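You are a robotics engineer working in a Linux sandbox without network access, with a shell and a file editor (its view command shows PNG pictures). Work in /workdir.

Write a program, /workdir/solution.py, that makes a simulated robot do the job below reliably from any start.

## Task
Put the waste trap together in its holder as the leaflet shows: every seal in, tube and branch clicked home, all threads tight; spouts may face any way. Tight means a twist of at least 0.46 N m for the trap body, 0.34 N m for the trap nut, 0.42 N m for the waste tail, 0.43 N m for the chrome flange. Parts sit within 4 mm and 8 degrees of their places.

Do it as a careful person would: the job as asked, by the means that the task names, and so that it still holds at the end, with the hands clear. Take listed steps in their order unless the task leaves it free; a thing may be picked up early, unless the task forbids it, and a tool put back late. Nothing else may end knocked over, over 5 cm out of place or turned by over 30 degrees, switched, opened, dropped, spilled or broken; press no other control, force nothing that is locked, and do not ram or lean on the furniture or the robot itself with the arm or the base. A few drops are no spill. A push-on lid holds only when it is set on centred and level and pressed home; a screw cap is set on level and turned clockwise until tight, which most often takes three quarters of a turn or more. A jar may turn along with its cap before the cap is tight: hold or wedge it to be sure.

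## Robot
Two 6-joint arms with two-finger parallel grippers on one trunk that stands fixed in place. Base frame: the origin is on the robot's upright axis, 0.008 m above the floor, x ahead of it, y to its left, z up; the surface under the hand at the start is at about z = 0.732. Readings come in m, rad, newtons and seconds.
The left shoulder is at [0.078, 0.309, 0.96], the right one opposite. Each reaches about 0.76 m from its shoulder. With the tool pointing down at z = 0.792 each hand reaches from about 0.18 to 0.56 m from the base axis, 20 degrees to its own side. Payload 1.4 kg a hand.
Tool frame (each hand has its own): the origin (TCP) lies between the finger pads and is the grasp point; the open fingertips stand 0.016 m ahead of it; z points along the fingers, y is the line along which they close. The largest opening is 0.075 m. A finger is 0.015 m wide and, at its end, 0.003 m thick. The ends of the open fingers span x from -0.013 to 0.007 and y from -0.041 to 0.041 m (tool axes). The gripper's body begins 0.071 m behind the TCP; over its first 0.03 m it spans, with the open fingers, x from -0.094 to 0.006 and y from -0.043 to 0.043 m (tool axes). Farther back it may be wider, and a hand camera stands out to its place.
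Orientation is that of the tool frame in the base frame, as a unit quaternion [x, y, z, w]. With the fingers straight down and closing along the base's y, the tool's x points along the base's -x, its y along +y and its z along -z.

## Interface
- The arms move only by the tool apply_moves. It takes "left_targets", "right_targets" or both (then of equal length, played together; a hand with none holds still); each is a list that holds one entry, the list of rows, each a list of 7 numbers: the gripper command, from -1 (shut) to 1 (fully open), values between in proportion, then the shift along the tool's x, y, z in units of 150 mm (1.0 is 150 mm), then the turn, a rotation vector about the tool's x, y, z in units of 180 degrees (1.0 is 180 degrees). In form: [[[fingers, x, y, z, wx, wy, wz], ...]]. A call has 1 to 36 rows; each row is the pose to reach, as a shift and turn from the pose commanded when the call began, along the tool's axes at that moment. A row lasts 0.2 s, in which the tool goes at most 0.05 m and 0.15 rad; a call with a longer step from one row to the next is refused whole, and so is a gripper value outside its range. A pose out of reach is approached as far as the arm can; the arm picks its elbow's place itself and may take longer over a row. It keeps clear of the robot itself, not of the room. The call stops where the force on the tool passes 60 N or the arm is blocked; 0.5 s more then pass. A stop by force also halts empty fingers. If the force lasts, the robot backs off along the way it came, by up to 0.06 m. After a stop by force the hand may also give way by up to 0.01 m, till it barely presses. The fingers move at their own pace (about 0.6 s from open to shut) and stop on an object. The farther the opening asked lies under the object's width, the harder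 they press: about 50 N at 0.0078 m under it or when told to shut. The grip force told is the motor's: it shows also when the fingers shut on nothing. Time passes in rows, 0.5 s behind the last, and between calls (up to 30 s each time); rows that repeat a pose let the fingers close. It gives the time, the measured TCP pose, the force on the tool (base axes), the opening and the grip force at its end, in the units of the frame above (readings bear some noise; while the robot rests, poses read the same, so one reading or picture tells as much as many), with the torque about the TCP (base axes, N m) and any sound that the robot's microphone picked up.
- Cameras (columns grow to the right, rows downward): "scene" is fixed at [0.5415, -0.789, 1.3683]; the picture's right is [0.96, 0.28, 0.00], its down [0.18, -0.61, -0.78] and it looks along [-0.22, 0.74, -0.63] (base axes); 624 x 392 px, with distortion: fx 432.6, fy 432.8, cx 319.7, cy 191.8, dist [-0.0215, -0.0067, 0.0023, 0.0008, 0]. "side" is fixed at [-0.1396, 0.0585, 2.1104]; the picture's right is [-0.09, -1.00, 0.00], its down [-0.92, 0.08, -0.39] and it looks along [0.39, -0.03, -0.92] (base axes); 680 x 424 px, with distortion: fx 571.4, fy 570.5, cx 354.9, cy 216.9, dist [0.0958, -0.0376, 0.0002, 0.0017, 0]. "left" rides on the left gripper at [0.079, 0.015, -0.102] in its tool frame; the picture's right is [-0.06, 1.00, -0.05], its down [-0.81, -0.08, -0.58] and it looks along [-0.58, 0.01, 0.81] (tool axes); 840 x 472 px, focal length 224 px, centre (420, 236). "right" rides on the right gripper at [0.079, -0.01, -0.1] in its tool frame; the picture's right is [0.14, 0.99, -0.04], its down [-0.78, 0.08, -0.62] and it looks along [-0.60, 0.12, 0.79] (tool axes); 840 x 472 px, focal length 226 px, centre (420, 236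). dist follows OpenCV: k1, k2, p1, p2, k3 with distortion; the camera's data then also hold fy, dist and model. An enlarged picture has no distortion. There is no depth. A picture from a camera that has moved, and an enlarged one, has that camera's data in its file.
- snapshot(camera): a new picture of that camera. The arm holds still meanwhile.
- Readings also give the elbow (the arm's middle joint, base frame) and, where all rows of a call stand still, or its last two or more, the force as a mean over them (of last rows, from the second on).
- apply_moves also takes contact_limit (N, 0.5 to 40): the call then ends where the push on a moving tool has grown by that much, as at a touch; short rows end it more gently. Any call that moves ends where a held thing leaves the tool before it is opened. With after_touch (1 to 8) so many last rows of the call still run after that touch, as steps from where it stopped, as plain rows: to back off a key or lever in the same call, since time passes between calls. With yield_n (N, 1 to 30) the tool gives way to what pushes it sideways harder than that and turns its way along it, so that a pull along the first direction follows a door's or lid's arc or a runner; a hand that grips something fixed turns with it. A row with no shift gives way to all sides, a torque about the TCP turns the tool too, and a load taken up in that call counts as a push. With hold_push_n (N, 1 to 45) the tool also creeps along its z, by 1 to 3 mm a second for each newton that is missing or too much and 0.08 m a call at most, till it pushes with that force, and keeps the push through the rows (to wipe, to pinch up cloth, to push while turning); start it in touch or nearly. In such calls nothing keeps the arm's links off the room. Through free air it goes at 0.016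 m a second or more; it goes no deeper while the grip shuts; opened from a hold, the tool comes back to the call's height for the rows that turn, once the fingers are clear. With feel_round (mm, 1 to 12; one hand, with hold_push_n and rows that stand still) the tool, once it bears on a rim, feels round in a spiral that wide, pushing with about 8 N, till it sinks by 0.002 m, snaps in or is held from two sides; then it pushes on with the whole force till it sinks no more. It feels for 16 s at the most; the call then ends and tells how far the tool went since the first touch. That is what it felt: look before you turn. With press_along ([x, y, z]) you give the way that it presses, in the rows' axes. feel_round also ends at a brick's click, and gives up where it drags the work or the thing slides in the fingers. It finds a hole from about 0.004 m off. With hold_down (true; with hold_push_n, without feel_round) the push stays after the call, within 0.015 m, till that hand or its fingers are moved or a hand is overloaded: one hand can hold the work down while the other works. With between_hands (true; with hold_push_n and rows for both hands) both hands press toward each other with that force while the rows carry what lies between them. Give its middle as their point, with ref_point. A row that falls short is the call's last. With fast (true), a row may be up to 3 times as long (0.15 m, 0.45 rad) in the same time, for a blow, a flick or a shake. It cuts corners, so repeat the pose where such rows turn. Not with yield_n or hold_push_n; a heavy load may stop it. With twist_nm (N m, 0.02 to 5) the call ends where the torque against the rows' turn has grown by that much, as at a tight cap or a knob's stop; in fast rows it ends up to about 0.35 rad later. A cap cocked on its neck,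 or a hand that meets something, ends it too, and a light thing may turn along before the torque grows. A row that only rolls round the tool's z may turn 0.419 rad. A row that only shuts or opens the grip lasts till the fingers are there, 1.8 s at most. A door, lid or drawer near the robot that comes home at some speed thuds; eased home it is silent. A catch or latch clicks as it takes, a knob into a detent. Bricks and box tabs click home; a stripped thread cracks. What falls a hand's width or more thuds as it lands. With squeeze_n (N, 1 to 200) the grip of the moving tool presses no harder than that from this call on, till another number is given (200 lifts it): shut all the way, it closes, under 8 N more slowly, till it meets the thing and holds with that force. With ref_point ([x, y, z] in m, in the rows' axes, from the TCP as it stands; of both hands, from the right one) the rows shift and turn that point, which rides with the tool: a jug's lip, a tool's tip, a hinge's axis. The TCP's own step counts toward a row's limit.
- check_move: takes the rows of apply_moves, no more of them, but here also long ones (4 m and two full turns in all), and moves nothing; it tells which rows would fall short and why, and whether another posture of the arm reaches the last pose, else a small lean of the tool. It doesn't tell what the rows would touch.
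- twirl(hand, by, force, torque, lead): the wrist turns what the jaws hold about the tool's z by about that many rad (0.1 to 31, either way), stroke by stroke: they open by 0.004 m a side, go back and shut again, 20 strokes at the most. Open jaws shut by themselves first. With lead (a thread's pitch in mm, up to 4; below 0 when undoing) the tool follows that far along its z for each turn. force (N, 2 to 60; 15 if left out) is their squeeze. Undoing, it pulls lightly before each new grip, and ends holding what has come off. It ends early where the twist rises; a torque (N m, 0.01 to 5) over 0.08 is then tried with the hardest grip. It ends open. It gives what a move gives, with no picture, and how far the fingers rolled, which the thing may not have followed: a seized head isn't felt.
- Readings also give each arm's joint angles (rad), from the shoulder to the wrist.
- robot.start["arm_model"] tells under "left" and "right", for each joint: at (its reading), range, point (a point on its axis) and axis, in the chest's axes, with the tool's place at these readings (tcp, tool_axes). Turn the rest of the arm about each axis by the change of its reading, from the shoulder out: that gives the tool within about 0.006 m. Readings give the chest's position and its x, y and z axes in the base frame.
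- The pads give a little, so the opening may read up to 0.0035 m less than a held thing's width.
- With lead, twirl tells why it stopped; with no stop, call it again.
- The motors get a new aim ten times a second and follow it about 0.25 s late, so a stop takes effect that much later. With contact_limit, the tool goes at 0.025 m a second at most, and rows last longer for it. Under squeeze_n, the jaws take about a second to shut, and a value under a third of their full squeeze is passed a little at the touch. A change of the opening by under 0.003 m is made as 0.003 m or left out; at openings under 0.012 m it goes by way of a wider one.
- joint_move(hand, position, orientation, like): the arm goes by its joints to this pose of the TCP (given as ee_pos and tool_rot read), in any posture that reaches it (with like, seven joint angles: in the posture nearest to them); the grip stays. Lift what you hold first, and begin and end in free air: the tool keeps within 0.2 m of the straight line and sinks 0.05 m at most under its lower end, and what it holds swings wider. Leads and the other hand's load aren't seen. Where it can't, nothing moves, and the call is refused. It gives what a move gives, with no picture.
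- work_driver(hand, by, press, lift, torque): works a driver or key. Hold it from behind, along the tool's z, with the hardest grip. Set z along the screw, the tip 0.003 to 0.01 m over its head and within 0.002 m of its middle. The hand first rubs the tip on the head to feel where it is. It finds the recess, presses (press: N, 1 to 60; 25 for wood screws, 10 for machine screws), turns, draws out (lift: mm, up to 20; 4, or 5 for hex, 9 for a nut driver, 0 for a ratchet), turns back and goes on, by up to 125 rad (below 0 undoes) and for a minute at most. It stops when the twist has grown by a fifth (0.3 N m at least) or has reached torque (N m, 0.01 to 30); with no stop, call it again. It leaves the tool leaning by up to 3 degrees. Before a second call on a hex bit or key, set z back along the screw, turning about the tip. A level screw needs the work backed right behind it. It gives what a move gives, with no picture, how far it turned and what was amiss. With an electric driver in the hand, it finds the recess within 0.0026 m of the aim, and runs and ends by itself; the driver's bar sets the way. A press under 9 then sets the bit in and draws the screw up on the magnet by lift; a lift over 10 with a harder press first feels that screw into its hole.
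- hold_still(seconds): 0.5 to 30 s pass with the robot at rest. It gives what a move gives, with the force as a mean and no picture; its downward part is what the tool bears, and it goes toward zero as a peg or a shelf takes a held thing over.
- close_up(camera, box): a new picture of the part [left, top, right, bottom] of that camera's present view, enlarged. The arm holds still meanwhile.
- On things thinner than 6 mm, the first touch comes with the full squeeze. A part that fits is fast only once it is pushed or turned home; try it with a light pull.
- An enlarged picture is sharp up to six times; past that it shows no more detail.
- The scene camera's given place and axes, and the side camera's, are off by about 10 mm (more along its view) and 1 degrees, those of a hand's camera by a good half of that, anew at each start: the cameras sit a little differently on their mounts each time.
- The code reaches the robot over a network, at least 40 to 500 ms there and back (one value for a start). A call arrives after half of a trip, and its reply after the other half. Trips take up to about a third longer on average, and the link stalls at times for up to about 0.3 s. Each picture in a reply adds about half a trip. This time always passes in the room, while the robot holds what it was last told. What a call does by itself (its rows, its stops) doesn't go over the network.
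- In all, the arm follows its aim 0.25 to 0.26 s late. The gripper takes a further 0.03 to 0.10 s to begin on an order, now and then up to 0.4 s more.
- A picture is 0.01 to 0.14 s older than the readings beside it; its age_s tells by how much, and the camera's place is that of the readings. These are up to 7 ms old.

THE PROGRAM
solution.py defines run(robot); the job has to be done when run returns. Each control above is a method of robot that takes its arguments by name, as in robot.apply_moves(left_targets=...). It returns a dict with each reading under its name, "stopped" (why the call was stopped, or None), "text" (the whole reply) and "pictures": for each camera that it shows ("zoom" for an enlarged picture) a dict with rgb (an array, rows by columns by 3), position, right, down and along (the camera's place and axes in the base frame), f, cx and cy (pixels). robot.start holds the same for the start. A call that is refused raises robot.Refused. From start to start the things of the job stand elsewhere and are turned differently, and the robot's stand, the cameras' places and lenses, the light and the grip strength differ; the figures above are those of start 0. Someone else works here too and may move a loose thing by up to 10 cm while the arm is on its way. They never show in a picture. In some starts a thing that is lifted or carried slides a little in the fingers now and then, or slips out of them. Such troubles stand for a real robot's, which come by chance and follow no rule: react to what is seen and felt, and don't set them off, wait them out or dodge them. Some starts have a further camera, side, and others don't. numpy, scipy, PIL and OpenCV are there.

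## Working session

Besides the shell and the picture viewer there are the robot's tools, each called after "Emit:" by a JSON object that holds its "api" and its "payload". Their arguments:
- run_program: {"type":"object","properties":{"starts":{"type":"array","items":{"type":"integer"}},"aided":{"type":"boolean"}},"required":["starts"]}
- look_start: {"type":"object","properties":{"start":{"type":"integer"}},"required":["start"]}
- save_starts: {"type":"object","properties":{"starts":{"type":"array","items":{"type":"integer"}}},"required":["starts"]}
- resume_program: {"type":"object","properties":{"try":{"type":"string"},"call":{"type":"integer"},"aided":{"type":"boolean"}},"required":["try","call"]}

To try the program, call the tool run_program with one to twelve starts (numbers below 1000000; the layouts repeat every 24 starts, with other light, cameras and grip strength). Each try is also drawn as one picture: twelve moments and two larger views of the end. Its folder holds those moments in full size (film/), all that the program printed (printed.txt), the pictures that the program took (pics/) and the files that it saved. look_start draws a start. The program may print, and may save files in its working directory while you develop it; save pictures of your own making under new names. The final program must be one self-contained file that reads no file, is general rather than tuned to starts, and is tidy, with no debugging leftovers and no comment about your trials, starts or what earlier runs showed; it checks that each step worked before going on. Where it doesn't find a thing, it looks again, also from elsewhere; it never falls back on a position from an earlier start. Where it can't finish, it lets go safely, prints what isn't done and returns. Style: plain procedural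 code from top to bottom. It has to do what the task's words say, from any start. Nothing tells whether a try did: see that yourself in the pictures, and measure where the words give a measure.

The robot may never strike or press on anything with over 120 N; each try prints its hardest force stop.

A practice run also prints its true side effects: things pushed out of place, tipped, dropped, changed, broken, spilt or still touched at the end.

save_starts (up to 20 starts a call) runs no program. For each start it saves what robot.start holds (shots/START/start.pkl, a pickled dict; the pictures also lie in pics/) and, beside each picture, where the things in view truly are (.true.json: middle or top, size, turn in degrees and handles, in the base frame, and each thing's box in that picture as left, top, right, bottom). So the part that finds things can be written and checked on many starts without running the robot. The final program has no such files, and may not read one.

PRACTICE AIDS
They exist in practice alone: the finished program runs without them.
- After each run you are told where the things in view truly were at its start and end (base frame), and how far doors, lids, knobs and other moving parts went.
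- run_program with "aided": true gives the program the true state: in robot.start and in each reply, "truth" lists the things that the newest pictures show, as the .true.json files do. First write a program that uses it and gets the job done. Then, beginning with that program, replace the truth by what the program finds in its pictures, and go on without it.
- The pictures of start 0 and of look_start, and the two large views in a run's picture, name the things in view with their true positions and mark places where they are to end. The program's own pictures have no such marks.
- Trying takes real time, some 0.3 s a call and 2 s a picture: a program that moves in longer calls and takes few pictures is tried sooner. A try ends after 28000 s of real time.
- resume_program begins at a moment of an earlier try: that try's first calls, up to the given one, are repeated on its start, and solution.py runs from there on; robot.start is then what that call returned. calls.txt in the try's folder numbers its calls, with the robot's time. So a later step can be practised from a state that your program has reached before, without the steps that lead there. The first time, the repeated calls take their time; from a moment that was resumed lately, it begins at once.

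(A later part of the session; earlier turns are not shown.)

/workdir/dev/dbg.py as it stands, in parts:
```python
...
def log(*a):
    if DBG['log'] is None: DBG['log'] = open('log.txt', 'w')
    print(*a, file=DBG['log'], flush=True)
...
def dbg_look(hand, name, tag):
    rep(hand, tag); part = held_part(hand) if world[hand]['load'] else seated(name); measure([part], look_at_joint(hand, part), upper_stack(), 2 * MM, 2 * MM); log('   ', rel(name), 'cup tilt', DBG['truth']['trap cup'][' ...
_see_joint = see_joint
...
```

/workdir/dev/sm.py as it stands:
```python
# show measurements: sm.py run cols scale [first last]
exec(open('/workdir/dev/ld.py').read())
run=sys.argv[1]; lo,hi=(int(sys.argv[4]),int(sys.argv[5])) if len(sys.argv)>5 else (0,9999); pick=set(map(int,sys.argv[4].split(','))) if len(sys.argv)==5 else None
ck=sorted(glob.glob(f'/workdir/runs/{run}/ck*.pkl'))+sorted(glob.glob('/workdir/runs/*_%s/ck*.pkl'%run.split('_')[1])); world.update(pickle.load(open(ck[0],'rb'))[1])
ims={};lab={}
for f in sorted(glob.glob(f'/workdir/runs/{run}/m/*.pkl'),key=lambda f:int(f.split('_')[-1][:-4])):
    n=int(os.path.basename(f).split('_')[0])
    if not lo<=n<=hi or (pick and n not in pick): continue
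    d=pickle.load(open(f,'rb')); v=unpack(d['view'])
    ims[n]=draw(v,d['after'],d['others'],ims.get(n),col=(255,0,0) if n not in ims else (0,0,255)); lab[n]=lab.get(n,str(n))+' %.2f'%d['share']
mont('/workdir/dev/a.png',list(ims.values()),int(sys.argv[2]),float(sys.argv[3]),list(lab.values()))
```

```bash
cd /workdir; grep -v -e settle -e dbg -e CHECK runs/028_start0/log.txt | sed -e 's/\.0\b//g' -e 's/, / /g' -e 's/cup tilt/ct/' | cut -c1-150
```

```text
BEGIN 17:14:36
#2 PICK black cup seal right lean 20 -1 t 4
#9 picked gap 1.9 off [-2.8 0.1 0.7] [1 1.7 -0.3]
#11 joint [-3.4 -6.1 35] F [-2 -1.1 -0.1] axis [0.7 -0.3] TRUE [0 -8 86] tilt 6 ct 0
#15 joint [-2 -2.4 4.8] F [-0.6 -0.4 0] axis [1.6 -0.8] TRUE [1 -3 55] tilt 8 ct 0
#17 joint [0.6 -2.4 5] F [-0.7 -1.1 0.7] axis [1.6 -0.8] TRUE [3 -2 56] tilt 8 ct 0
#20 joint [-0.1 -3.4 -1.7] F [-0.7 -1 0.7] axis [1.2 -1] TRUE [3 -3 49] tilt 8 ct 0
#22 joint [0.1 -1.7 -1.3] F [-1.5 -2.2 1.3] axis [0.5 0.2] TRUE [1 0 50] tilt 4 ct 2
  hook near -0.9
#25 joint [0.1 -1.7 -1.3] F [-1.2 -0.4 2.8] axis [0.4 0.3] TRUE [1 0 50] tilt 4 ct 2
#27 lift 14 [3 -1] total 22.7 level 0.40 TRUE [1 -1 48] tilt 7
RESULT black cup seal [1 -1 48] tilt 7 depth 4 guess 16 t 32 17:15:24
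#27 PICK trap body right lean 20 0 t 32
#38 picked gap 40 off [1.4 0 -0.2] [-0.4 -0.1 0.2]
#40 joint [-4.2 -0.5 25.8] F [-0.9 -1.2 -0.9] axis [0.9 -0.3] TRUE [-7 -6 78] tilt 8 ct 0
#43 joint [-2.9 0.7 9] F [-0.6 -0.9 -0.4] axis [0.7 0.1] TRUE [-6 -4 61] tilt 7 ct 0
#45 joint [-4.1 0.6 -2.2] F [1.3 0.8 0.2] axis [0.6 -0.1] TRUE [-7 -5 51] tilt 8 ct 0
#47 joint [-3.2 0.8 -2.4] F [-0.3 -0.6 0.8] axis [0.7 -0.1] TRUE [-6 -4 50] tilt 8 ct 0
#49 joint [0.3 0.3 -5.6] F [0.2 -0.1 2] axis [0.7 -0.2] TRUE [1 -0 47] tilt 2 ct 0
#50 slid r p [2.2 -1.5 117.4] a-q [-0 0.6 0.9 0.7 -0.3 0.2] F [1.4 0.9 1.8] Tz 0.01 g 40.2 50  
    TRUE [1 -0 46] tilt 2 ct 0
  stroke 33..-55 turned 89 twist 0.11 [-1.2 -1.5 -2] 40  
  stroke 123..-55 turned 268 twist 0.07 [-1.8 -1.9 -1.6] 40.2  
  stroke 123..-55 turned 448 twist 0.09 [-2.4 -1.7 -1.3] 40  
  stroke 123..-55 turned 628 twist 0.09 [-1.2 -1.9 0.3] 40.2  
  stroke 123..-55 turned 807 twist 0.09 [-0.1 0.2 0.6] 40  
  stroke 123..24 turned 906 twist -0.01 [-0.1 0.3 0.1] 40 stopped in row 26 (right hand): the torque grew by the amount asked; t 
    proof 45.9 0.69 
    proof 41.8 1.05 
  home? trap body [0.1 0.5 -1.9] share 0.67 colour 0.95 TRUE [1 0 39] tilt 0
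RESULT trap body [0.9 0.1 39.5] tilt 0 depth 12.5 guess 12 t 149 17:19:06
#76 PICK dip tube left lean -55 0 t 149
#88 picked gap 30.8 off [3.3 -0.6 0.7] [0.1 1.2 0.2]
#97 PICK dip tube right lean 25 0 t 185
#104 picked gap 31.3 off [-0.3 0.7 -0.2] [0.3 -2 -0.1]
#106 joint [3.9 0.8 26.6] F [1.4 0.3 -0.1] axis [0.3 -0.3] TRUE [-4 -2 131] tilt 166 ct 0
#108 joint [3.9 0.2 5.5] F [0.1 1.1 0.5] axis [0.2 -0.4] TRUE [-5 -3 109] tilt 165 ct 0
#111 joint [3 0.3 0.6] F [1.2 0.1 0.5] axis [0.3 -0.4] TRUE [-5 -3 104] tilt 166 ct 0
#113 joint [-0.4 0 -1.1] F [1.4 1.1 0.2] axis [-0 -0.6] TRUE [-7 -5 103] tilt 166 ct 0
#115 joint [-0.5 -0 -6.7] F [-1 -0.3 -0.8] axis [0.3 -0.4] TRUE [-1 0 98] tilt 178 ct 0
#116 slid r p [-3.6 -2.6 144.6] a-q [-0.2 1.3 1.6 -0.1 0.6 -0.8] F [-0.6 -1 5.3] Tz -0.03 g 31.1 49.6  
    TRUE [-1 0 78] tilt 178 ct 0
#118 press 8 r p [-4 -2.2 144.7] a-q [-0.2 3.3 1.9 3 0.7 -0.7] F [-0.9 -0.6 8.5] Tz 0.01 g 31.1 49.5  

#118 press r p [-4 -2.2 144.7] a-q [-0.2 3.3 1.9 3 0.7 -0.7] F [-0.9 -0.6 8.5] Tz 0.01 g 31.1 49.5  
    TRUE [-1 0 78] tilt 178 ct 0
#120 press 16 r p [-4.4 -2.5 144.4] a-q [-0.2 5.6 4 6 0.6 -0.5] F [0.4 0.8 17] Tz 0.01 g 31.1 49.4  

#120 press r p [-4.4 -2.5 144.4] a-q [-0.2 5.6 4 6 0.6 -0.5] F [0.4 0.8 17] Tz 0.01 g 31.1 49.4  
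    TRUE [-1 0 78] tilt 178 ct 0
#122 press 24 r p [-6 -3 141.9] a-q [-0.2 7.9 5.6 8.2 0.6 -0.4] F [0.2 -0.1 25.2] Tz 0 g 31.1 48.9  

#122 press r p [-6 -3 141.9] a-q [-0.2 7.9 5.6 8.2 0.6 -0.4] F [0.2 -0.1 25.2] Tz 0 g 31.1 48.9  
    TRUE [-1 0 78] tilt 179 ct 0
#124 press 32 r p [-6.4 -3.8 138.3] a-q [-0.1 9.1 6.2 11.8 0.1 -0.2] F [1.6 0.2 28.7] Tz -0.02 g 31.1 48.6  

#124 press r p [-6.4 -3.8 138.3] a-q [-0.1 9.1 6.2 11.8 0.1 -0.2] F [1.6 0.2 28.7] Tz -0.02 g 31.1 48.6  
    TRUE [-1 0 78] tilt 178 ct 0
#126 press 40 r p [-6.9 -3.1 138.5] a-q [-0.1 11.4 8.3 15 0.2 -0.5] F [3.9 2.2 32.2] Tz -0.02 g 30.8 48.4  

#126 press r p [-6.9 -3.1 138.5] a-q [-0.1 11.4 8.3 15 0.2 -0.5] F [3.9 2.2 32.2] Tz -0.02 g 30.8 48.4  
    TRUE [0 0 78] tilt 178 ct 0
#128 press 48 r p [-4.4 -1.6 143.1] a-q [0 0 0 0 0 0] F [0.9 -0.8 3.2] Tz 0 g 30.8 48.9  stopped in row 4 (right hand): the arm was blocked; the comma
['stops so far: 1']
#128 press r p [-4.4 -1.6 143.1] a-q [0 0 0 0 0 0] F [0.9 -0.8 3.2] Tz 0 g 30.8 48.9  stopped in row 4 (right hand): the arm was blocked; the commande
    TRUE [0 0 78] tilt 179 ct 0
ERR the dip tube did not go home
RESULT dip tube [1 0 78] tilt 180 depth 26.5 guess 30 t 229 17:21:50
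#131 PICK red pipe seal left lean 30 1 t 229
#147 picked gap 2.7 off [-1.3 -0.5 -0.1] [2.8 -3.6 -1.4]
#149 joint [-0.1 -0 29.4] F [-1 0.9 -0.3] axis [1.1 0.3] TRUE [1 1 177] tilt 10 ct 0
#155 joint [0.3 1.9 5.1] F [1.4 -0.6 -0.3] axis [0.7 0.7] TRUE [2 2 153] tilt 11 ct 0
#157 joint [-0.6 2.1 -0.7] F [-1.1 1 0.2] axis [0.8 0.5] TRUE [2 3 147] tilt 11 ct 0
#159 joint [1.9 0.8 -0.9] F [1.4 -0.6 1.5] axis [0.3 0.1] TRUE [2 0 147] tilt 3 ct 0
  hook near -2.3
#162 joint [1.9 1.1 -1] F [-2.5 1.8 2.1] axis [0.3 0.1] TRUE [2 0 147] tilt 3 ct 0
#164 lift 43 [0 2] total 18.8 level 0.37 TRUE [1 1 147] tilt 4
RESULT red pipe seal [1 1 146.5] tilt 4 depth 1.5 guess 43.499999999999986 t 277 17:22:50
#164 PICK yellow slip ring right lean 25 0 t 277
#177 picked gap 37.8 off [-0.3 -0.1 1.1] [-0.6 -0.1 0.3]
#179 joint [-7.7 -2.7 13.8] F [-0.8 -0.9 0.2] axis [0.7 -0.1] TRUE [-5 -7 161] tilt 9 ct 0
#184 joint [-4.4 1.2 7.4] F [0.2 0.4 0.4] axis [0.6 -0.2] TRUE [-5 -1 155] tilt 12 ct 0
#186 joint [-3.2 1.1 7.1] F [0.5 0 0.3] axis [0.5 -0.3] TRUE [-5 -1 155] tilt 12 ct 0
#188 joint [-3.9 0.5 1.4] F [-1 -1.1 1.7] axis [0.3 -0.5] TRUE [-4 -3 148] tilt 12 ct 0
#190 joint [-0.4 0.3 -1.4] F [-2.7 -0.4 3.4] axis [0 -1] TRUE [-1 -1 147] tilt 13 ct 1
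#192 joint [0.9 0.2 -1.5] F [-0.3 -0.3 4.1] axis [1 -0.5] TRUE [5 2 147] tilt 2 ct 4
#199 joint [5.1 -1.1 8.1] F [1 -0.2 -0.3] axis [0.3 -0.6] TRUE [2 0 157] tilt 12 ct 0
#204 joint [-5 -1.4 8.4] F [0 -0.7 0.1] axis [0.4 -0.3] TRUE [-5 -5 156] tilt 13 ct 0
#207 joint [-1.7 -0.1 8.7] F [0.7 -0.3 0.3] axis [0.6 -0.3] TRUE [-4 -3 158] tilt 13 ct 0
#213 joint [-6.2 -0 -1.8] F [0.7 -0.8 0.1] axis [1.2 0.2] TRUE [-6 -4 146] tilt 12 ct 0
#215 joint [-0.7 0.5 -2.6] F [-0.8 0.3 2.9] axis [0.5 -0] TRUE [-1 0 145] tilt 13 ct 0
#217 joint [1.2 0.6 -1.5] F [1.2 0.7 5.4] axis [2.1 0.4] TRUE [3 2 147] tilt 1 ct 2
#225 joint [-0.2 1.4 7.8] F [1.1 0.4 0.3] axis [2.2 0.2] TRUE [-1 0 157] tilt 11 ct 0
#230 joint [-3.1 -0.7 9.5] F [-0.4 0.1 -0.6] axis [1.9 0.3] TRUE [-2 -3 157] tilt 10 ct 0
#236 joint [-2.5 0.7 -2] F [-0.5 0 6] axis [2.6 0.5] TRUE [-2 -1 146] tilt 11 ct 0
#238 joint [-0 0.8 -3.3] F [-1.5 -0.1 1.9] axis [2.4 0.3] TRUE [1 0 146] tilt 12 ct 1
#240 joint [-0.1 -0.1 -15.4] F [1.6 1.5 2.6] axis [2 -0] TRUE [1 -1 134] tilt 3 ct 0
#241 slid r p [-0.2 -4.9 128.5] a-q [-0.1 0.5 0.1 0.1 -0.3 0.5] F [-0.1 0.8 3.3] Tz 0.03 g 37.8 49.8  
    TRUE [0 -1 113] tilt 1 ct 0
#244 lift 4 [-3 -3] total 7.1 level 0.39 TRUE [-1 1 111] tilt 4
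RESULT yellow slip ring [-1 1 111] tilt 4 depth 37 guess 38.499999999999986 t 368 17:26:13
#244 PICK trap nut right lean 25 0 t 368
#254 picked gap 50 off [0.7 -0.1 1.4] [-0.8 -0.3 0.4]
#256 joint [-9.9 0 35.1] F [-0.9 -1.6 0.3] axis [1.4 1.1] TRUE [-8 -3 163] tilt 9 ct 0
#261 joint [-0.6 1.1 29] F [1 0.3 -0.3] axis [1.6 1] TRUE [-1 3 158] tilt 10 ct 0
#266 joint [-5.9 -0 10.3] F [0.8 -0.5 0.2] axis [1.9 1.3] TRUE [-1 0 137] tilt 12 ct 0
#271 joint [-8.9 0.3 -0.4] F [-0.5 -0.5 -0.2] axis [2.1 1.1] TRUE [-5 -2 126] tilt 11 ct 0
#275 joint [-4.7 1.2 7.5] F [-0.7 0.1 -1.5] axis [2.5 1.4] TRUE [-1 2 134] tilt 12 ct 0
#280 joint [-4.4 -0.2 -2.3] F [0.9 0 -0.8] axis [1 0.2] TRUE [-2 -1 124] tilt 11 ct 0
#282 joint [-1.6 0.2 -15] F [-1.7 0 1.5] axis [0.9 0.1] TRUE [-1 0 112] tilt 8 ct 0
#284 joint [-2.4 0.7 -18.7] F [-0.2 -0.4 -0.3] axis [1 0] TRUE [-1 -1 107] tilt 4 ct 0
#285 slid r p [-1.3 -2 127.2] a-q [0.3 1.4 2 -0.6 -0.9 1] F [-0.9 -1 11.3] Tz 0.04 g 50 50.4  
    TRUE [0 0 100] tilt 0 ct 0
  stroke 33..-55 turned 89 twist 0.02 [-0.2 -1.3 4.7] 50  ['stops so far: 1']
  stroke 123..-55 turned 268 twist 0.06 [-2.3 -2.5 2] 50.2  ['stops so far: 1']
  stroke 123..-55 turned 447 twist 0.06 [0.3 1.2 3.1] 50  ['stops so far: 1']
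  stroke 123..-55 turned 627 twist 0.03 [0.4 0.7 2] 50  ['stops so far: 1']
  stroke 123..-56 turned 807 twist 0.10 [-3.2 -1.1 2.5] 50.2  ['stops so far: 1']
  stroke 123..24 turned 906 twist -0.00 [0.9 0.5 0.1] 50 stopped in row 27 (right hand): the torque grew by the amount asked; t ['stops so far: 1']
    proof 45.8 0.67 ['stops so far: 1']
    proof 43.1 0.96 ['stops so far: 1']
  home? trap nut [-1.2 -1.4 3.9] share 0.64 colour 1.00 TRUE [0 0 94] tilt 0
ERR the trap nut does not sit in its place
RESULT trap nut [0 0 94] tilt 0 depth 54 guess 55.499999999999986 t 515 17:32:02
#319 PICK hose branch left lean 35 0 t 515
ERR the grasp missed the hose branch
#330 PICK hose branch left lean 35 0 t 535
#341 picked gap 38.9 off [-2 0.8 1] [1.4 -0.7 -0.9]
#343 joint [-4.7 6.6 23.8] F [-0.6 0.8 -0.4] axis [1.5 -0.4] TRUE [-5 13 176] tilt 11 ct 0
#349 joint [-3.7 -0.3 10.5] F [0.9 -0.4 -1] axis [0.7 0] TRUE [-8 6 162] tilt 10 ct 0
#354 joint [-2.6 -0.4 -0] F [0.7 -0.5 0.1] axis [0.5 0.3] TRUE [-8 6 152] tilt 12 ct 0
#356 joint [2.8 0.1 -4.3] F [-1.8 1.5 0.9] axis [0.9 -0] TRUE [-4 3 148] tilt 13 ct 0
#358 joint [2.9 0.7 -9.8] F [0.1 -0.6 -0.6] axis [0.9 0.7] TRUE [3 0 141] tilt 1 ct 1
#359 slid l p [2 5.3 188.6] a-q [-0.5 1.6 1.1 1.8 0.5 -0.7] F [-2.2 0.1 4.7] Tz 0.04 g 38.9 50  
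    TRUE [2 -1 132] tilt 2 ct 0
#361 press 8 l p [1 3.2 189.2] a-q [-0.3 3.1 2.7 4.4 0.8 -1.1] F [-1.8 -0.8 9.2] Tz 0.01 g 38.9 50.6  
['stops so far: 1']
#361 press l p [1 3.2 189.2] a-q [-0.3 3.1 2.7 4.4 0.8 -1.1] F [-1.8 -0.8 9.2] Tz 0.01 g 38.9 50.6  
    TRUE [2 -1 132] tilt 2 ct 0
#363 press 16 l p [0.5 3.4 189.3] a-q [-0.2 5.8 5 8 1.4 -1] F [-1 0.5 18] Tz 0.01 g 38.9 50.1  
['stops so far: 1']
#363 press l p [0.5 3.4 189.3] a-q [-0.2 5.8 5 8 1.4 -1] F [-1 0.5 18] Tz 0.01 g 38.9 50.1  
    TRUE [2 -1 132] tilt 2 ct 0
#365 press 24 l p [-0 4.4 182.6] a-q [-0.2 8 6.6 11.8 1.6 -1] F [-2.6 0.6 24.5] Tz 0.01 g 38.9 49.8  
['stops so far: 1']
#365 press l p [-0 4.4 182.6] a-q [-0.2 8 6.6 11.8 1.6 -1] F [-2.6 0.6 24.5] Tz 0.01 g 38.9 49.8  
    TRUE [3 -1 132] tilt 2 ct 0
#367 press 32 l p [-1.8 6.5 182.6] a-q [-0.2 9.7 8 16.8 1.6 -1] F [-1.1 0.1 27.8] Tz -0.03 g 38.9 50.2  
['stops so far: 1']
#367 press l p [-1.8 6.5 182.6] a-q [-0.2 9.7 8 16.8 1.6 -1] F [-1.1 0.1 27.8] Tz -0.03 g 38.9 50.2  
    TRUE [1 0 132] tilt 1 ct 0
#369 press 40 l p [3.2 -0.7 189.7] a-q [0 0 0 0 0 0] F [0.4 -0.8 0.6] Tz 0.05 g 38.9 49.8  stopped in row 4 (left hand): the arm was blocked; the comm
['stops so far: 2']
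#369 press l p [3.2 -0.7 189.7] a-q [0 0 0 0 0 0] F [0.4 -0.8 0.6] Tz 0.05 g 38.9 49.8  stopped in row 4 (left hand): the arm was blocked; the command
    TRUE [3 -2 132] tilt 1 ct 1
#371 press 48 l p [1.1 0.7 188.6] a-q [0 0 0 0 0 0] F [-0.9 0.1 2.7] Tz -0.02 g 38.9 49.3  stopped in row 10 (left hand): the arm was blocked; the com
['stops so far: 3']
#371 press l p [1.1 0.7 188.6] a-q [0 0 0 0 0 0] F [-0.9 0.1 2.7] Tz -0.02 g 38.9 49.3  stopped in row 10 (left hand): the arm was blocked; the comman
    TRUE [3 -3 133] tilt 1 ct 2
ERR the hose branch did not go home
RESULT hose branch [-0.3 1 132] tilt 0 depth 16 guess 20 t 586 17:34:39
#374 PICK blue washer right lean 30 0 t 586
#386 picked gap 50.2 off [3.1 -0 1.5] [-0.9 -2.3 0.6]
ERR the blue washer slipped out of the fingers
```

```bash
cd /workdir && sed -n '112,118p' runs/028_start0/calls.txt | cut -c1-300; grep -il "click\|thud\|sound" runs/028*/calls.txt runs/028*/printed.txt runs/027*/calls.txt; cat > dev/lg.sh <<'E'
#!/bin/sh
# lg.sh run [pattern]
grep -v -e '  settle' -e '(dbg)' -e CHECK -e '^$' -e '^\[.stops' /workdir/runs/$1/log.txt | sed -e 's/\.0\b//g' -e 's/, / /g' -e 's/cup tilt/ct/' -e "s/\['stops so far: [0-9]*'\]//" -e 's/ a-q \[[^]]*\]//' | grep -E "${2:-.}" | cut -c1-${3:-130}
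E
for s in 1 3 5; do echo == $s; sh dev/lg.sh 028_start$s 'RESULT|ERR|PICK|picked|lift|press [0-9]|proof|sound|click'; done
```

```text
112 207.9 s apply_moves
113 208.1 s close_up
114 211.1 s apply_moves
115 211.2 s close_up
116 213.6 s apply_moves
117 213.8 s close_up
118 215.4 s apply_moves
== 1
#2 PICK trap body right lean 35 0 t 4
#9 picked gap 39.1 off [-2.3 0.4 -0.8] [0.6 -0.4 -0.4]
    proof 35.8 1.28 
RESULT trap body [0.2 0.4 40.5] tilt 1 depth 11.5 guess 12 t 136 17:17:32
#65 PICK dip tube left lean -45 0 t 136
#77 picked gap 30.4 off [1.1 -0.8 5.8] [-0.6 0.7 -0.6]
#86 PICK dip tube right lean 40 0 t 171
#97 picked gap 30.7 off [-0.4 0.8 -1.2] [-0.7 -0.8 0.6]
#111 press 8 r p [-3.4 -3.3 143.2] F [-1.6 0.4 10.6] Tz -0.04 g 30.7 50.7  
#113 press 16 r p [-4.9 -2.8 142.3] F [1.2 0.6 17] Tz -0.01 g 30.7 51.3  
#115 press 24 r p [-7.4 -2.4 141] F [1.3 1.3 23.2] Tz -0.04 g 30.7 51  
#117 press 32 r p [-6.2 -1.9 142.2] F [-0.6 -1.5 2.1] Tz -0.01 g 30.7 50.5  stopped in row 4 (right hand): the arm was blocked; th
#119 press 40 r p [-7.7 -1.7 141.4] F [-5 -1 7.3] Tz 0.01 g 30.7 49.8  stopped in row 10 (right hand): the arm was blocked; the co
#121 press 48 r p [-9.4 -3.3 140.2] F [-6.9 -1.9 7.6] Tz -0.15 g 30.7 50.6  stopped in row 10 (right hand): the arm was blocked; t
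ERR the dip tube did not go home
RESULT dip tube [0 0 78] tilt 0 depth 26.5 guess 30 t 222 17:19:56
#124 PICK yellow slip ring right lean 35 0 t 222
ERR the yellow slip ring is not where it was
#132 PICK yellow slip ring right lean 35 0 t 242
ERR the yellow slip ring is not where it was
#140 PICK yellow slip ring right lean 35 0 t 263
ERR the yellow slip ring is not where it was
RESULT yellow slip ring [-162 -207 8] tilt 0 depth 140 guess 38.499999999999986 t 266 17:20:31
== 3
#2 PICK black cup seal left lean 30 1 t 5
#9 picked gap 2 off [0.5 -0.5 -0.4] [0.5 -0.3 -0.3]
#29 lift 15 [4 2] total 23.1 level 0.29 TRUE [1 -1 48] tilt 6
RESULT black cup seal [1 -1 48] tilt 6 depth 4 guess 16 t 33 17:15:01
#29 PICK trap body left lean 35 0 t 33
#37 picked gap 39.9 off [1 -0.1 -2.6] [-0.1 0.4 0.1]
    proof -13.7 0.50 
    proof -20.2 0.81 
    proof -22.6 0.83 
    proof -24.7 0.84 
    proof -26.7 0.94 
RESULT trap body [0.8 0.5 39.5] tilt 0 depth 12.5 guess 12 t 165 17:19:14
#94 PICK dip tube left lean -45 0 t 165
#104 picked gap 30.7 off [-0.5 -0.2 -0.6] [0 -0.4 0]
#112 PICK dip tube left lean 40 0 t 190
#118 picked gap 31 off [-1 -0.5 2.7] [1.5 0.2 -1.2]
#136 press 8 l p [-2.7 5.4 144.1] F [-1.5 -0.5 7.6] Tz 0 g 30.7 59.3  
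#138 press 16 l p [-3.4 5.6 144] F [0 -0.5 17.6] Tz -0.02 g 30.7 59  
#140 press 24 l p [-5 6.3 139.6] F [0.2 -1.1 23.8] Tz -0.01 g 30.7 59.5  
#142 press 32 l p [-4.2 3.8 143.3] F [-1 -0.2 1.1] Tz 0 g 30.7 58.8  stopped in row 4 (left hand): the arm was blocked; the comman
#144 press 40 l p [-4.3 3.4 143.7] F [-4 0.6 3.3] Tz -0.03 g 30.7 58.6  stopped in row 10 (left hand): the arm was blocked; the co
#146 press 48 l p [-8.5 4.7 142.2] F [-1.7 0.5 0.6] Tz 0.01 g 30.7 58.9  stopped in row 10 (left hand): the arm was blocked; the c
ERR the dip tube did not go home
RESULT dip tube [1 0 78] tilt 180 depth 26.5 guess 30 t 236 17:21:36
#149 PICK red pipe seal left lean 40 1 t 236
ERR the grasp missed the red pipe seal
#162 PICK red pipe seal left lean 40 1 t 252
#178 picked gap 3.6 off [-3.3 -0.7 -1.9] [1 -2.9 -0.7]
#213 lift 37 [3 8] total 12.4 level 0.26 TRUE [2 3 145] tilt 16
RESULT red pipe seal [2 3 144.5] tilt 16 depth 3.5 guess 43.499999999999986 t 297 17:23:42
#213 PICK yellow slip ring left lean 40 0 t 297
#224 picked gap 38.3 off [-2.7 0 -0.5] [1 -0.3 -0.8]
#321 lift 41 [1 0] total 22.4 level 0.19 TRUE [0 0 117] tilt 11
RESULT yellow slip ring [0 0 117] tilt 11 depth 31 guess 38.499999999999986 t 402 17:28:44
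#321 PICK trap nut left lean 45 0 t 402
#333 picked gap 50.2 off [-5.3 0.1 -1.3] [0.8 -0.7 -0.8]
ERR the trap nut did not go home
RESULT trap nut [-14 8 92] tilt 12 depth 54 guess 55.499999999999986 t 549 17:35:58
== 5
#2 PICK trap body left lean 45 0 t 4
#10 picked gap 39.6 off [-0.8 -0.4 -0.8] [0.6 0.5 -0.6]
    proof -10.6 1.29 
ERR the trap body does not sit in its place
RESULT trap body [-1.2 -0.6 39.5] tilt 1 depth 12.5 guess 12 t 140 17:17:36
#61 PICK dip tube left lean -50 0 t 140
ERR the dip tube is not where it was
#69 PICK dip tube left lean -55 0 t 159
#80 picked gap 31 off [-2.4 -0.6 0.4] [0.3 0.1 0.5]
#88 PICK dip tube left lean 35 0 t 191
#95 picked gap 30.2 off [-1.7 -0.1 0.2] [1.4 -0.5 -0.9]
#114 press 8 l p [-6.1 4.7 143.1] F [-0.4 0.1 9.9] Tz -0.02 g 30.2 52.8  
#116 press 16 l p [-7.1 5.5 142.6] F [-1 -0.2 18.7] Tz -0.01 g 30.2 52.6  
#118 press 24 l p [-9.2 6.3 136.1] F [-1.2 0.2 24.3] Tz -0.05 g 30.2 52.8  
#120 press 32 l p [-8.5 7.7 136.5] F [2.5 -0.6 27.3] Tz -0.02 g 30.2 53.3  
#122 press 40 l p [-5.7 5.6 141.7] F [-1.7 0.6 2] Tz -0.03 g 30.2 52.6  stopped in row 4 (left hand): the arm was blocked; the com
#124 press 48 l p [-8.3 6.5 140.9] F [-2.9 1.2 5.4] Tz -0.08 g 30.4 53.2  stopped in row 11 (left hand): the arm was blocked; the 
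ERR the dip tube did not go home
RESULT dip tube [0 0 78] tilt 180 depth 27.5 guess 30 t 243 17:20:20
#127 PICK yellow slip ring left lean 35 0 t 243
#143 picked gap 37.8 off [-4.4 -0.6 3.8] [-2.4 3.4 1.9]
#165 lift 40 [1 0] total 17.4 level 0.17 TRUE [-1 0 105] tilt 0
RESULT yellow slip ring [-1 0 105] tilt 0 depth 43 guess 37.499999999999986 t 287 17:21:44
#165 PICK trap nut left lean 35 0 t 287
#177 picked gap 48.8 off [-12.2 -0.3 1.2] [0.3 -0.2 -0.2]
    proof -10.5 1.06 
RESULT trap nut [0 0 95] tilt 0 depth 53 guess 54.499999999999986 t 464 17:28:35
#249 PICK hose branch left lean 40 0 t 464
#259 picked gap 39.8 off [-1.7 -0.6 -0.2] [2.1 0.1 -1.7]
#285 press 8 l p [0.9 3.9 188.3] F [0.9 0.1 8.1] Tz 0.01 g 39.8 52.7  
#287 press 16 l p [-1.5 4.1 187.5] F [0.5 0.4 13.5] Tz 0.01 g 39.8 53.4  
#289 press 24 l p [-2.1 4.4 183.2] F [-1 0.1 22.1] Tz 0 g 39.8 52.7  
#291 press 32 l p [-2.1 4.7 180.6] F [0.4 0.9 25.9] Tz -0.01 g 39.8 52.9  
#293 press 40 l p [7.7 -0.5 190.1] F [0.3 0.3 0.7] Tz -0.02 g 39.8 53.1  stopped in row 4 (left hand): the arm was blocked; the co
#295 press 48 l p [1.9 1.9 187.3] F [0.6 -0.5 1] Tz 0.01 g 39.8 53.4  stopped in row 11 (left hand): the arm was blocked; the comm
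ERR the hose branch did not go home
RESULT hose branch [-0.7 1 132] tilt 0 depth 16 guess 20 t 526 17:30:24
#298 PICK blue washer right lean 50 0 t 526
#306 picked gap 49 off [4 -0.3 -5.8] [-0 -0.3 0.1]
#324 lift 0 [0 0] total 14 level 0.38 TRUE [-1 0 172] tilt 0
RESULT blue washer [-1 0 172] tilt 0 depth 16 guess 15 t 561 17:31:24
#324 PICK waste tail left lean 40 0 t 561
#341 picked gap 37.4 off [2.1 -0.3 3.4] [-1.2 -0.9 1]
ERR the waste tail did not go home
RESULT waste tail [39 11 179] tilt 18 depth 4 guess 11 t 700 17:37:34
```

```bash
cd /workdir && sh dev/lg.sh 028_start2 | head -24; echo; sh dev/lg.sh 028_start3 | sed -n '/#178/,$p' | sed -e 's/F \[[^]]*\] //' | awk 'NR<26 || NR>52'
```

```text
BEGIN 17:14:17
#2 PICK black cup seal left lean 15 1 t 5
#9 picked gap 3.4 off [-2.8 -0.7 -0.5] [0.7 -1.1 -0.2]
#11 joint [1.7 1.1 34.5] F [-1.1 0.6 0.1] axis [1 0.4] TRUE [1 0 86] tilt 6 ct 0
#14 joint [-2.3 3.5 7.4] F [-0.6 0 -1.3] axis [1.8 0.6] TRUE [0 4 58] tilt 5 ct 0
#18 joint [0.3 3.4 4.7] F [-0.4 -0.5 1.1] axis [2 0.6] TRUE [3 2 56] tilt 5 ct 0
#21 joint [0.1 3.2 -0.6] F [0.1 -0.3 0.3] axis [1.7 0.8] TRUE [2 2 51] tilt 5 ct 0
#23 joint [0.2 2.9 -1.2] F [0.1 1.5 3.3] axis [0.8 -0.3] TRUE [2 2 50] tilt 5 ct 2
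  hook near 0.2
#26 joint [0.2 2.8 -1.4] F [-0.5 1.1 0.7] axis [0.5 -0.2] TRUE [2 1 50] tilt 5 ct 2
#28 lift 11 [1 8] total 2.7 level 0.30 TRUE [2 1 46] tilt 20
ERR the black cup seal does not sit in its place
RESULT black cup seal [2 1 46] tilt 20 depth 6 guess 16 t 32 17:15:02
#28 PICK trap body left lean 25 0 t 32
#35 picked gap 39.7 off [-0.8 0.2 -1.5] [-0 0.2 0]
#37 joint [-5.8 0.1 26.1] F [2.2 -0.4 -0.2] axis [1.2 0.5] TRUE [-8 6 79] tilt 7 ct 0
#41 joint [-4.2 0.9 6] F [0.5 -0.8 -1.8] axis [1 0.2] TRUE [-6 6 59] tilt 8 ct 0
#46 joint [-2.4 -0.6 2.8] F [-1.5 1 4.4] axis [1 0.1] TRUE [-5 4 55] tilt 8 ct 0
#48 joint [-2.5 -0.6 2.9] F [-1.1 2.1 3.1] axis [1.2 -0] TRUE [-6 4 55] tilt 8 ct 0
#50 joint [-0.1 -1.8 -0.6] F [-1.1 -0.2 5.6] axis [0.5 -2] TRUE [-1 -2 53] tilt 2 ct 4
#55 joint [-0.9 -3 11.5] F [-0.2 -0.6 -0.9] axis [1 0.2] TRUE [-7 -1 65] tilt 8 ct 0
#59 joint [-3.9 0.1 9.4] F [-0.7 0.1 -0.9] axis [1 0.2] TRUE [-8 3 63] tilt 8 ct 0
#65 joint [-2.3 -2.5 1.7] F [-1.9 0.3 2.7] axis [1 0.2] TRUE [-7 1 55] tilt 7 ct 0
#67 joint [-2.4 -2.5 1.9] F [-4 1.4 3] axis [1.2 0.1] TRUE [-6 1 55] tilt 6 ct 0

#178 picked gap 3.6 off [-3.3 -0.7 -1.9] [1 -2.9 -0.7]
#180 joint [-4.8 9.8 16.6] axis [0.6 0.6] TRUE [-1 12 165] tilt 11 ct 0
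#186 joint [-6.6 3.6 0.7] axis [1.8 -0.7] TRUE [-2 5 149] tilt 10 ct 0
#190 joint [3.1 2.3 7.6] axis [1 0.3] TRUE [4 2 156] tilt 10 ct 0
#195 joint [-1.2 2.6 3.3] axis [0.8 0.5] TRUE [0 4 151] tilt 9 ct 0
#200 joint [2 3.3 -1.8] axis [0.7 0.1] TRUE [3 3 146] tilt 9 ct 0
#203 joint [2 3.3 -2] axis [0.6 0.2] TRUE [1 3 147] tilt 9 ct 0
#206 joint [0.2 3.1 -1.2] axis [0.4 -0.2] TRUE [0 3 147] tilt 10 ct 0
#208 joint [-1.9 3 -0.2] axis [1 -1.1] TRUE [-1 3 148] tilt 8 ct 0
  hook near 1
#211 joint [-2.4 2.8 0.2] axis [0.6 -1.5] TRUE [-2 2 148] tilt 8 ct 0
#213 lift 37 [3 8] total 12.4 level 0.26 TRUE [2 3 145] tilt 16
RESULT red pipe seal [2 3 144.5] tilt 16 depth 3.5 guess 43.499999999999986 t 297 17:23:42
#213 PICK yellow slip ring left lean 40 0 t 297
#224 picked gap 38.3 off [-2.7 0 -0.5] [1 -0.3 -0.8]
#226 joint [-13.2 5.1 9.6] axis [1.2 0.4] TRUE [-8 10 156] tilt 8 ct 0
#228 joint [-7.9 1.3 5.7] axis [1.9 -0.5] TRUE [-3 1 152] tilt 12 ct 2
#233 joint [-6.2 1.4 6.1] axis [2.9 -1.3] TRUE [1 0 153] tilt 13 ct 3
#237 joint [1 0.2 6.4] axis [2.2 -1.6] TRUE [2 -2 156] tilt 14 ct 1
#242 joint [-1 -0.1 5.7] axis [2.4 -2.8] TRUE [-1 -2 154] tilt 13 ct 0
#244 joint [2.5 -1 6.1] axis [3.5 -2.8] TRUE [7 -7 153] tilt 11 ct 4
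#246 joint [3.2 -1.7 6.8] axis [2.3 -1.7] TRUE [9 -9 153] tilt 1 ct 5
#253 joint [2.1 -1.4 2.8] axis [2.5 -1.2] TRUE [3 -3 151] tilt 9 ct 0
#258 joint [-7.8 0.3 7.9] axis [2.6 -0.8] TRUE [-4 2 155] tilt 8 ct 0
#263 joint [-8 2.3 1] axis [2.5 -1.6] TRUE [-5 4 149] tilt 7 ct 0
    TRUE [-1 0 100] tilt 0 ct 0
  stroke -25..-85 turned 59 twist 0.05 [-0.7 -0.2 0.4] 50.2  
  stroke 34..-85 turned 180 twist 0.05 [-2.5 -0.9 -0.3] 50.2  
  stroke 34..-85 turned 300 twist 0.05 [-0.6 -1.3 1.1] 49.8  
  stroke 34..-85 turned 420 twist 0.06 [-4.4 -0.3 3.5] 49.8  
  stroke 34..-85 turned 540 twist 0.01 [1.5 -0.2 2.9] 50.5  
  stroke 34..-86 turned 661 twist 0.07 [-3.7 -0.6 1.6] 49.5  
  stroke 34..-86 turned 781 twist 0.07 [-3 -0.3 2.5] 48.8  
  stroke 34..-85 turned 902 twist -0.01 [2.7 -0.4 4.7] 48.8  
  stroke 34..-91 turned 1028 twist 0.11 [-1.1 0.6 0.4] 0 stopped in row 2 (left hand): the torque grew by the amount asked; the 
ERR the trap nut did not go home
RESULT trap nut [-14 8 92] tilt 12 depth 54 guess 55.499999999999986 t 549 17:35:58
```

```bash
cd /workdir && sh dev/lg.sh 028_start5 | sed -n '/#165 PICK/,$p' | grep -v press | cut -c1-110
```

```text
#165 PICK trap nut left lean 35 0 t 287
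#177 picked gap 48.8 off [-12.2 -0.3 1.2] [0.3 -0.2 -0.2]
#179 joint [-12.8 3.2 32.2] F [-1.3 0.1 0.1] axis [0.8 0.1] TRUE [-9 7 159] tilt 8 ct 0
#185 joint [-3.8 0.9 32.4] F [2.2 -0.5 0.3] axis [1 -0] TRUE [-1 1 159] tilt 13 ct 0
#191 joint [-5.1 1.4 1.7] F [-0.1 -0.3 -0.3] axis [0.6 0.1] TRUE [-2 2 128] tilt 12 ct 0
#193 joint [-3.2 1.4 7.4] F [1.1 -0.6 -0.7] axis [0.5 0.2] TRUE [-1 1 134] tilt 12 ct 0
#197 joint [-3.2 0.7 2.8] F [1.1 -0.3 2] axis [0.8 -0.3] TRUE [-1 0 125] tilt 12 ct 0
#199 joint [-0.7 1 1.5] F [-0.9 0.4 2.2] axis [1.1 -0.5] TRUE [2 -1 123] tilt 12 ct 0
#201 joint [-2.8 0.5 -20.9] F [1.4 -0.4 -0.2] axis [-0.3 0.6] TRUE [-4 3 106] tilt 2 ct 1
#202 slid l p [-14 7.9 117.5] F [2.3 -0.5 9.5] Tz 0 g 48.8 52.7  
    TRUE [-2 0 100] tilt 1 ct 1
  stroke -22..-82 turned 60 twist 0.06 [-0.3 0 4.5] 48.8  
  stroke 37..-82 turned 180 twist 0.08 [-1.7 -0.3 0.4] 49.2  
  stroke 37..-82 turned 300 twist 0.11 [-2.7 0.9 3.1] 49.4  
  stroke 37..-82 turned 420 twist 0.02 [1.6 -0.5 3.1] 49.6  
  stroke 37..-82 turned 540 twist 0.05 [-3.3 -0.2 3.2] 49.8  
  stroke 37..-82 turned 660 twist 0.06 [-2.6 0.3 1] 50  
  stroke 37..-82 turned 780 twist 0.05 [-1.6 -0.3 0.2] 50  
  stroke 37..-81 turned 899 twist 0.30 [-0.1 -0.5 0.6] 50.2  
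  stroke 37..9 turned 927 twist 0.05 [-0.3 -0.1 1.8] 48.8 stopped in row 11 (left hand): the torque grew by th
    proof -10.5 1.06 
  home? trap nut [-0.8 0.1 2.6] share 0.63 colour 1.00 TRUE [0 0 95] tilt 0
RESULT trap nut [0 0 95] tilt 0 depth 53 guess 54.499999999999986 t 464 17:28:35
#249 PICK hose branch left lean 40 0 t 464
#259 picked gap 39.8 off [-1.7 -0.6 -0.2] [2.1 0.1 -1.7]
#261 joint [-3.8 0.6 23.3] F [-3 1.3 0.3] axis [0.5 0.1] TRUE [-11 5 171] tilt 11 ct 0
#266 joint [-4 -1.8 5.1] F [0.8 0.4 -0.8] axis [0.8 0.1] TRUE [-12 3 153] tilt 11 ct 0
#271 joint [-4.7 -1.9 9.9] F [1.4 -1.6 0.2] axis [0.5 -0] TRUE [-12 3 157] tilt 12 ct 0
#273 joint [-4.2 -1.2 9.9] F [0.3 -1.4 -0.7] axis [0.6 0.1] TRUE [-12 4 158] tilt 12 ct 0
#278 joint [-3.5 -0.2 -0.7] F [-0.3 -1 -0.7] axis [0.9 0] TRUE [-10 4 147] tilt 11 ct 0
#280 joint [1.1 -0.2 -2.7] F [0.1 0.2 -0.2] axis [0.8 0.1] TRUE [-6 2 145] tilt 11 ct 0
#282 joint [-0.2 -0.7 -11.1] F [3.5 -0.9 -0.3] axis [0.7 0.3] TRUE [-2 -0 140] tilt 2 ct 0
#283 slid l p [-0.3 1.5 188.3] F [0.2 0.7 2.9] Tz 0.04 g 39.8 53.5  
    TRUE [0 -0 133] tilt 2 ct 0
    TRUE [0 -0 133] tilt 2 ct 0
    TRUE [-1 -0 133] tilt 1 ct 0
    TRUE [0 -0 133] tilt 1 ct 0
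    TRUE [0 -0 132] tilt 1 ct 0
    TRUE [3 -2 132] tilt 1 ct 2
    TRUE [4 -1 133] tilt 2 ct 2
ERR the hose branch did not go home
RESULT hose branch [-0.7 1 132] tilt 0 depth 16 guess 20 t 526 17:30:24
#298 PICK blue washer right lean 50 0 t 526
#306 picked gap 49 off [4 -0.3 -5.8] [-0 -0.3 0.1]
#308 joint [-5.6 1.5 27.3] F [-0.7 -0.9 -1.1] axis [-0.1 -0.1] TRUE [-5 -1 215] tilt 10 ct 0
#312 joint [-3 0.3 6.8] F [0.1 0.2 -0.7] axis [-0.4 -0.4] TRUE [-2 0 195] tilt 12 ct 0
#316 joint [-4.9 0.1 0.3] F [0.2 0.2 0.2] axis [0.2 -0.4] TRUE [-2 -1 188] tilt 12 ct 0
#318 joint [-1.2 -0.3 -6] F [-1.6 -1 -0.7] axis [-0.4 -0.5] TRUE [0 1 182] tilt 11 ct 0
#320 joint [-1.5 -0.2 -14.5] F [1.4 0.6 -0.2] axis [-1.2 -1] TRUE [-3 -1 173] tilt 1 ct 0
#321 slid r p [-5.3 -1.6 185.1] F [1.4 0.3 0.9] Tz 0 g 48.8 52.1  
    TRUE [-3 1 174] tilt 2 ct 0
#324 lift 0 [0 0] total 14 level 0.38 TRUE [-1 0 172] tilt 0
RESULT blue washer [-1 0 172] tilt 0 depth 16 guess 15 t 561 17:31:24
#324 PICK waste tail left lean 40 0 t 561
#341 picked gap 37.4 off [2.1 -0.3 3.4] [-1.2 -0.9 1]
#343 joint [-21.1 2.4 10.1] F [2.6 -1.9 0.7] axis [-1.1 0.3] TRUE [-21 11 198] tilt 5 ct 0
#350 joint [-5.6 1.6 6.6] F [0.1 0.5 -1] axis [-1.1 0.6] TRUE [-9 4 195] tilt 9 ct 0
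#355 joint [-15.4 1.2 -1.3] F [-0.5 -0.7 0.1] axis [-0.9 -0] TRUE [-17 6 187] tilt 7 ct 0
#361 joint [-4.6 1.7 8.8] F [-0.7 -0.2 1] axis [-0.9 0.5] TRUE [-7 4 197] tilt 9 ct 0
#367 joint [-6 0.1 -0.6] F [-1.2 0.8 -1.6] axis [-1 0.8] TRUE [-9 3 187] tilt 11 ct 0
#369 joint [-6.2 0.4 -2.4] F [-0.5 0.2 3.1] axis [0.1 0.3] TRUE [-7 2 185] tilt 11 ct 1
#371 joint [0.3 0.1 -5.5] F [1.8 -0.1 3.8] axis [-0.3 0.1] TRUE [1 -1 187] tilt 3 ct 3
#379 joint [-0.4 4.3 15.5] F [-0.1 0.7 -1] axis [-0.8 0.5] TRUE [-3 5 203] tilt 10 ct 0
#384 joint [-11.3 -0.8 -0.4] F [-1.2 -0.5 0.1] axis [-1 0.9] TRUE [-14 4 187] tilt 7 ct 0
#390 joint [-5.6 -0.4 5] F [-0.1 -0.2 -1.1] axis [-1.1 0.8] TRUE [-10 3 193] tilt 11 ct 0
#395 joint [-1.5 0.3 -2.7] F [-0.1 0 0.2] axis [-2.5 1.7] TRUE [-8 4 184] tilt 10 ct 0
#397 joint [-0.4 0.1 -3] F [-1.5 1.4 2] axis [-1.2 0.9] TRUE [-4 2 185] tilt 10 ct 0
#399 joint [2.8 -0.2 -7.7] F [1.5 -0.2 3.7] axis [-1.6 1.8] TRUE [0 1 183] tilt 1 ct 0
#400 slid l p [-11.2 12.5 222.1] F [0.9 -0.1 5.1] Tz -0.02 g 37.2 51.8  
    TRUE [-3 4 182] tilt 2 ct 1
  stroke -21..-73 turned 51 twist -0.01 [2.1 -1 5.3] 37.2  
  stroke 27..-73 turned 152 twist -0.02 [-2.7 0.3 2.2] 36.8  
  stroke 27..-73 turned 253 twist 0.02 [-0.4 -0.6 1.8] 38.8  
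  stroke 27..-72 turned 352 twist -0.00 [2.1 -0.3 0.3] 0  
ERR the waste tail did not go home
RESULT waste tail [39 11 179] tilt 18 depth 4 guess 11 t 700 17:37:34
```

```bash
cd /workdir && ls runs/028_start5/m | tail -8 | tr '\n' ' '; ls runs/028_start1/m | tail -4| tr '\n' ' '; ls runs/028_start0/m | tail -5| tr '\n' ' '; python3 dev/sm.py 028_start5 3 0.62 177,306,341,343,367,371,397,399,401; sed -n '/#324 PICK/,/#400/p' runs/028_start5/log.txt | grep settle | tr -d '\n'
```

```text
390_136.pkl 395_137.pkl 395_138.pkl 397_139.pkl 397_140.pkl 399_141.pkl 399_142.pkl 401_143.pkl 122_39.pkl 126_40.pkl 134_41.pkl 142_42.pkl 368_145.pkl 370_146.pkl 372_147.pkl 377_148.pkl 386_149.pkl   settle 6 [-23.6, 10.8, -8.5] [1.0, 0.2, 4.8]  settle 5 [-7.1, 1.1, -7.5] [-1.9, 1.2, -1.9]  settle 4 [-1.9, 1.6, -1.4] [-10.7, 0.8, -8.3]  settle 5 [-11.8, 1.4, -9.3] [-1.0, 0.8, -0.7]  settle 5 [-1.1, 1.8, 9.3] [-2.6, 0.1, -0.1]  settle 5 [-8.0, 0.8, -14.7] [-0.3, 3.5, 0.9]  settle 4 [3.2, 4.3, 7.5] [-8.3, -0.8, -7.8]  settle 5 [-7.6, -0.7, -8.4] [-1.7, -0.1, -2.9]  settle 4 [-2.1, -0.3, 5.5] [-2.5, 0.6, -1.7]
```

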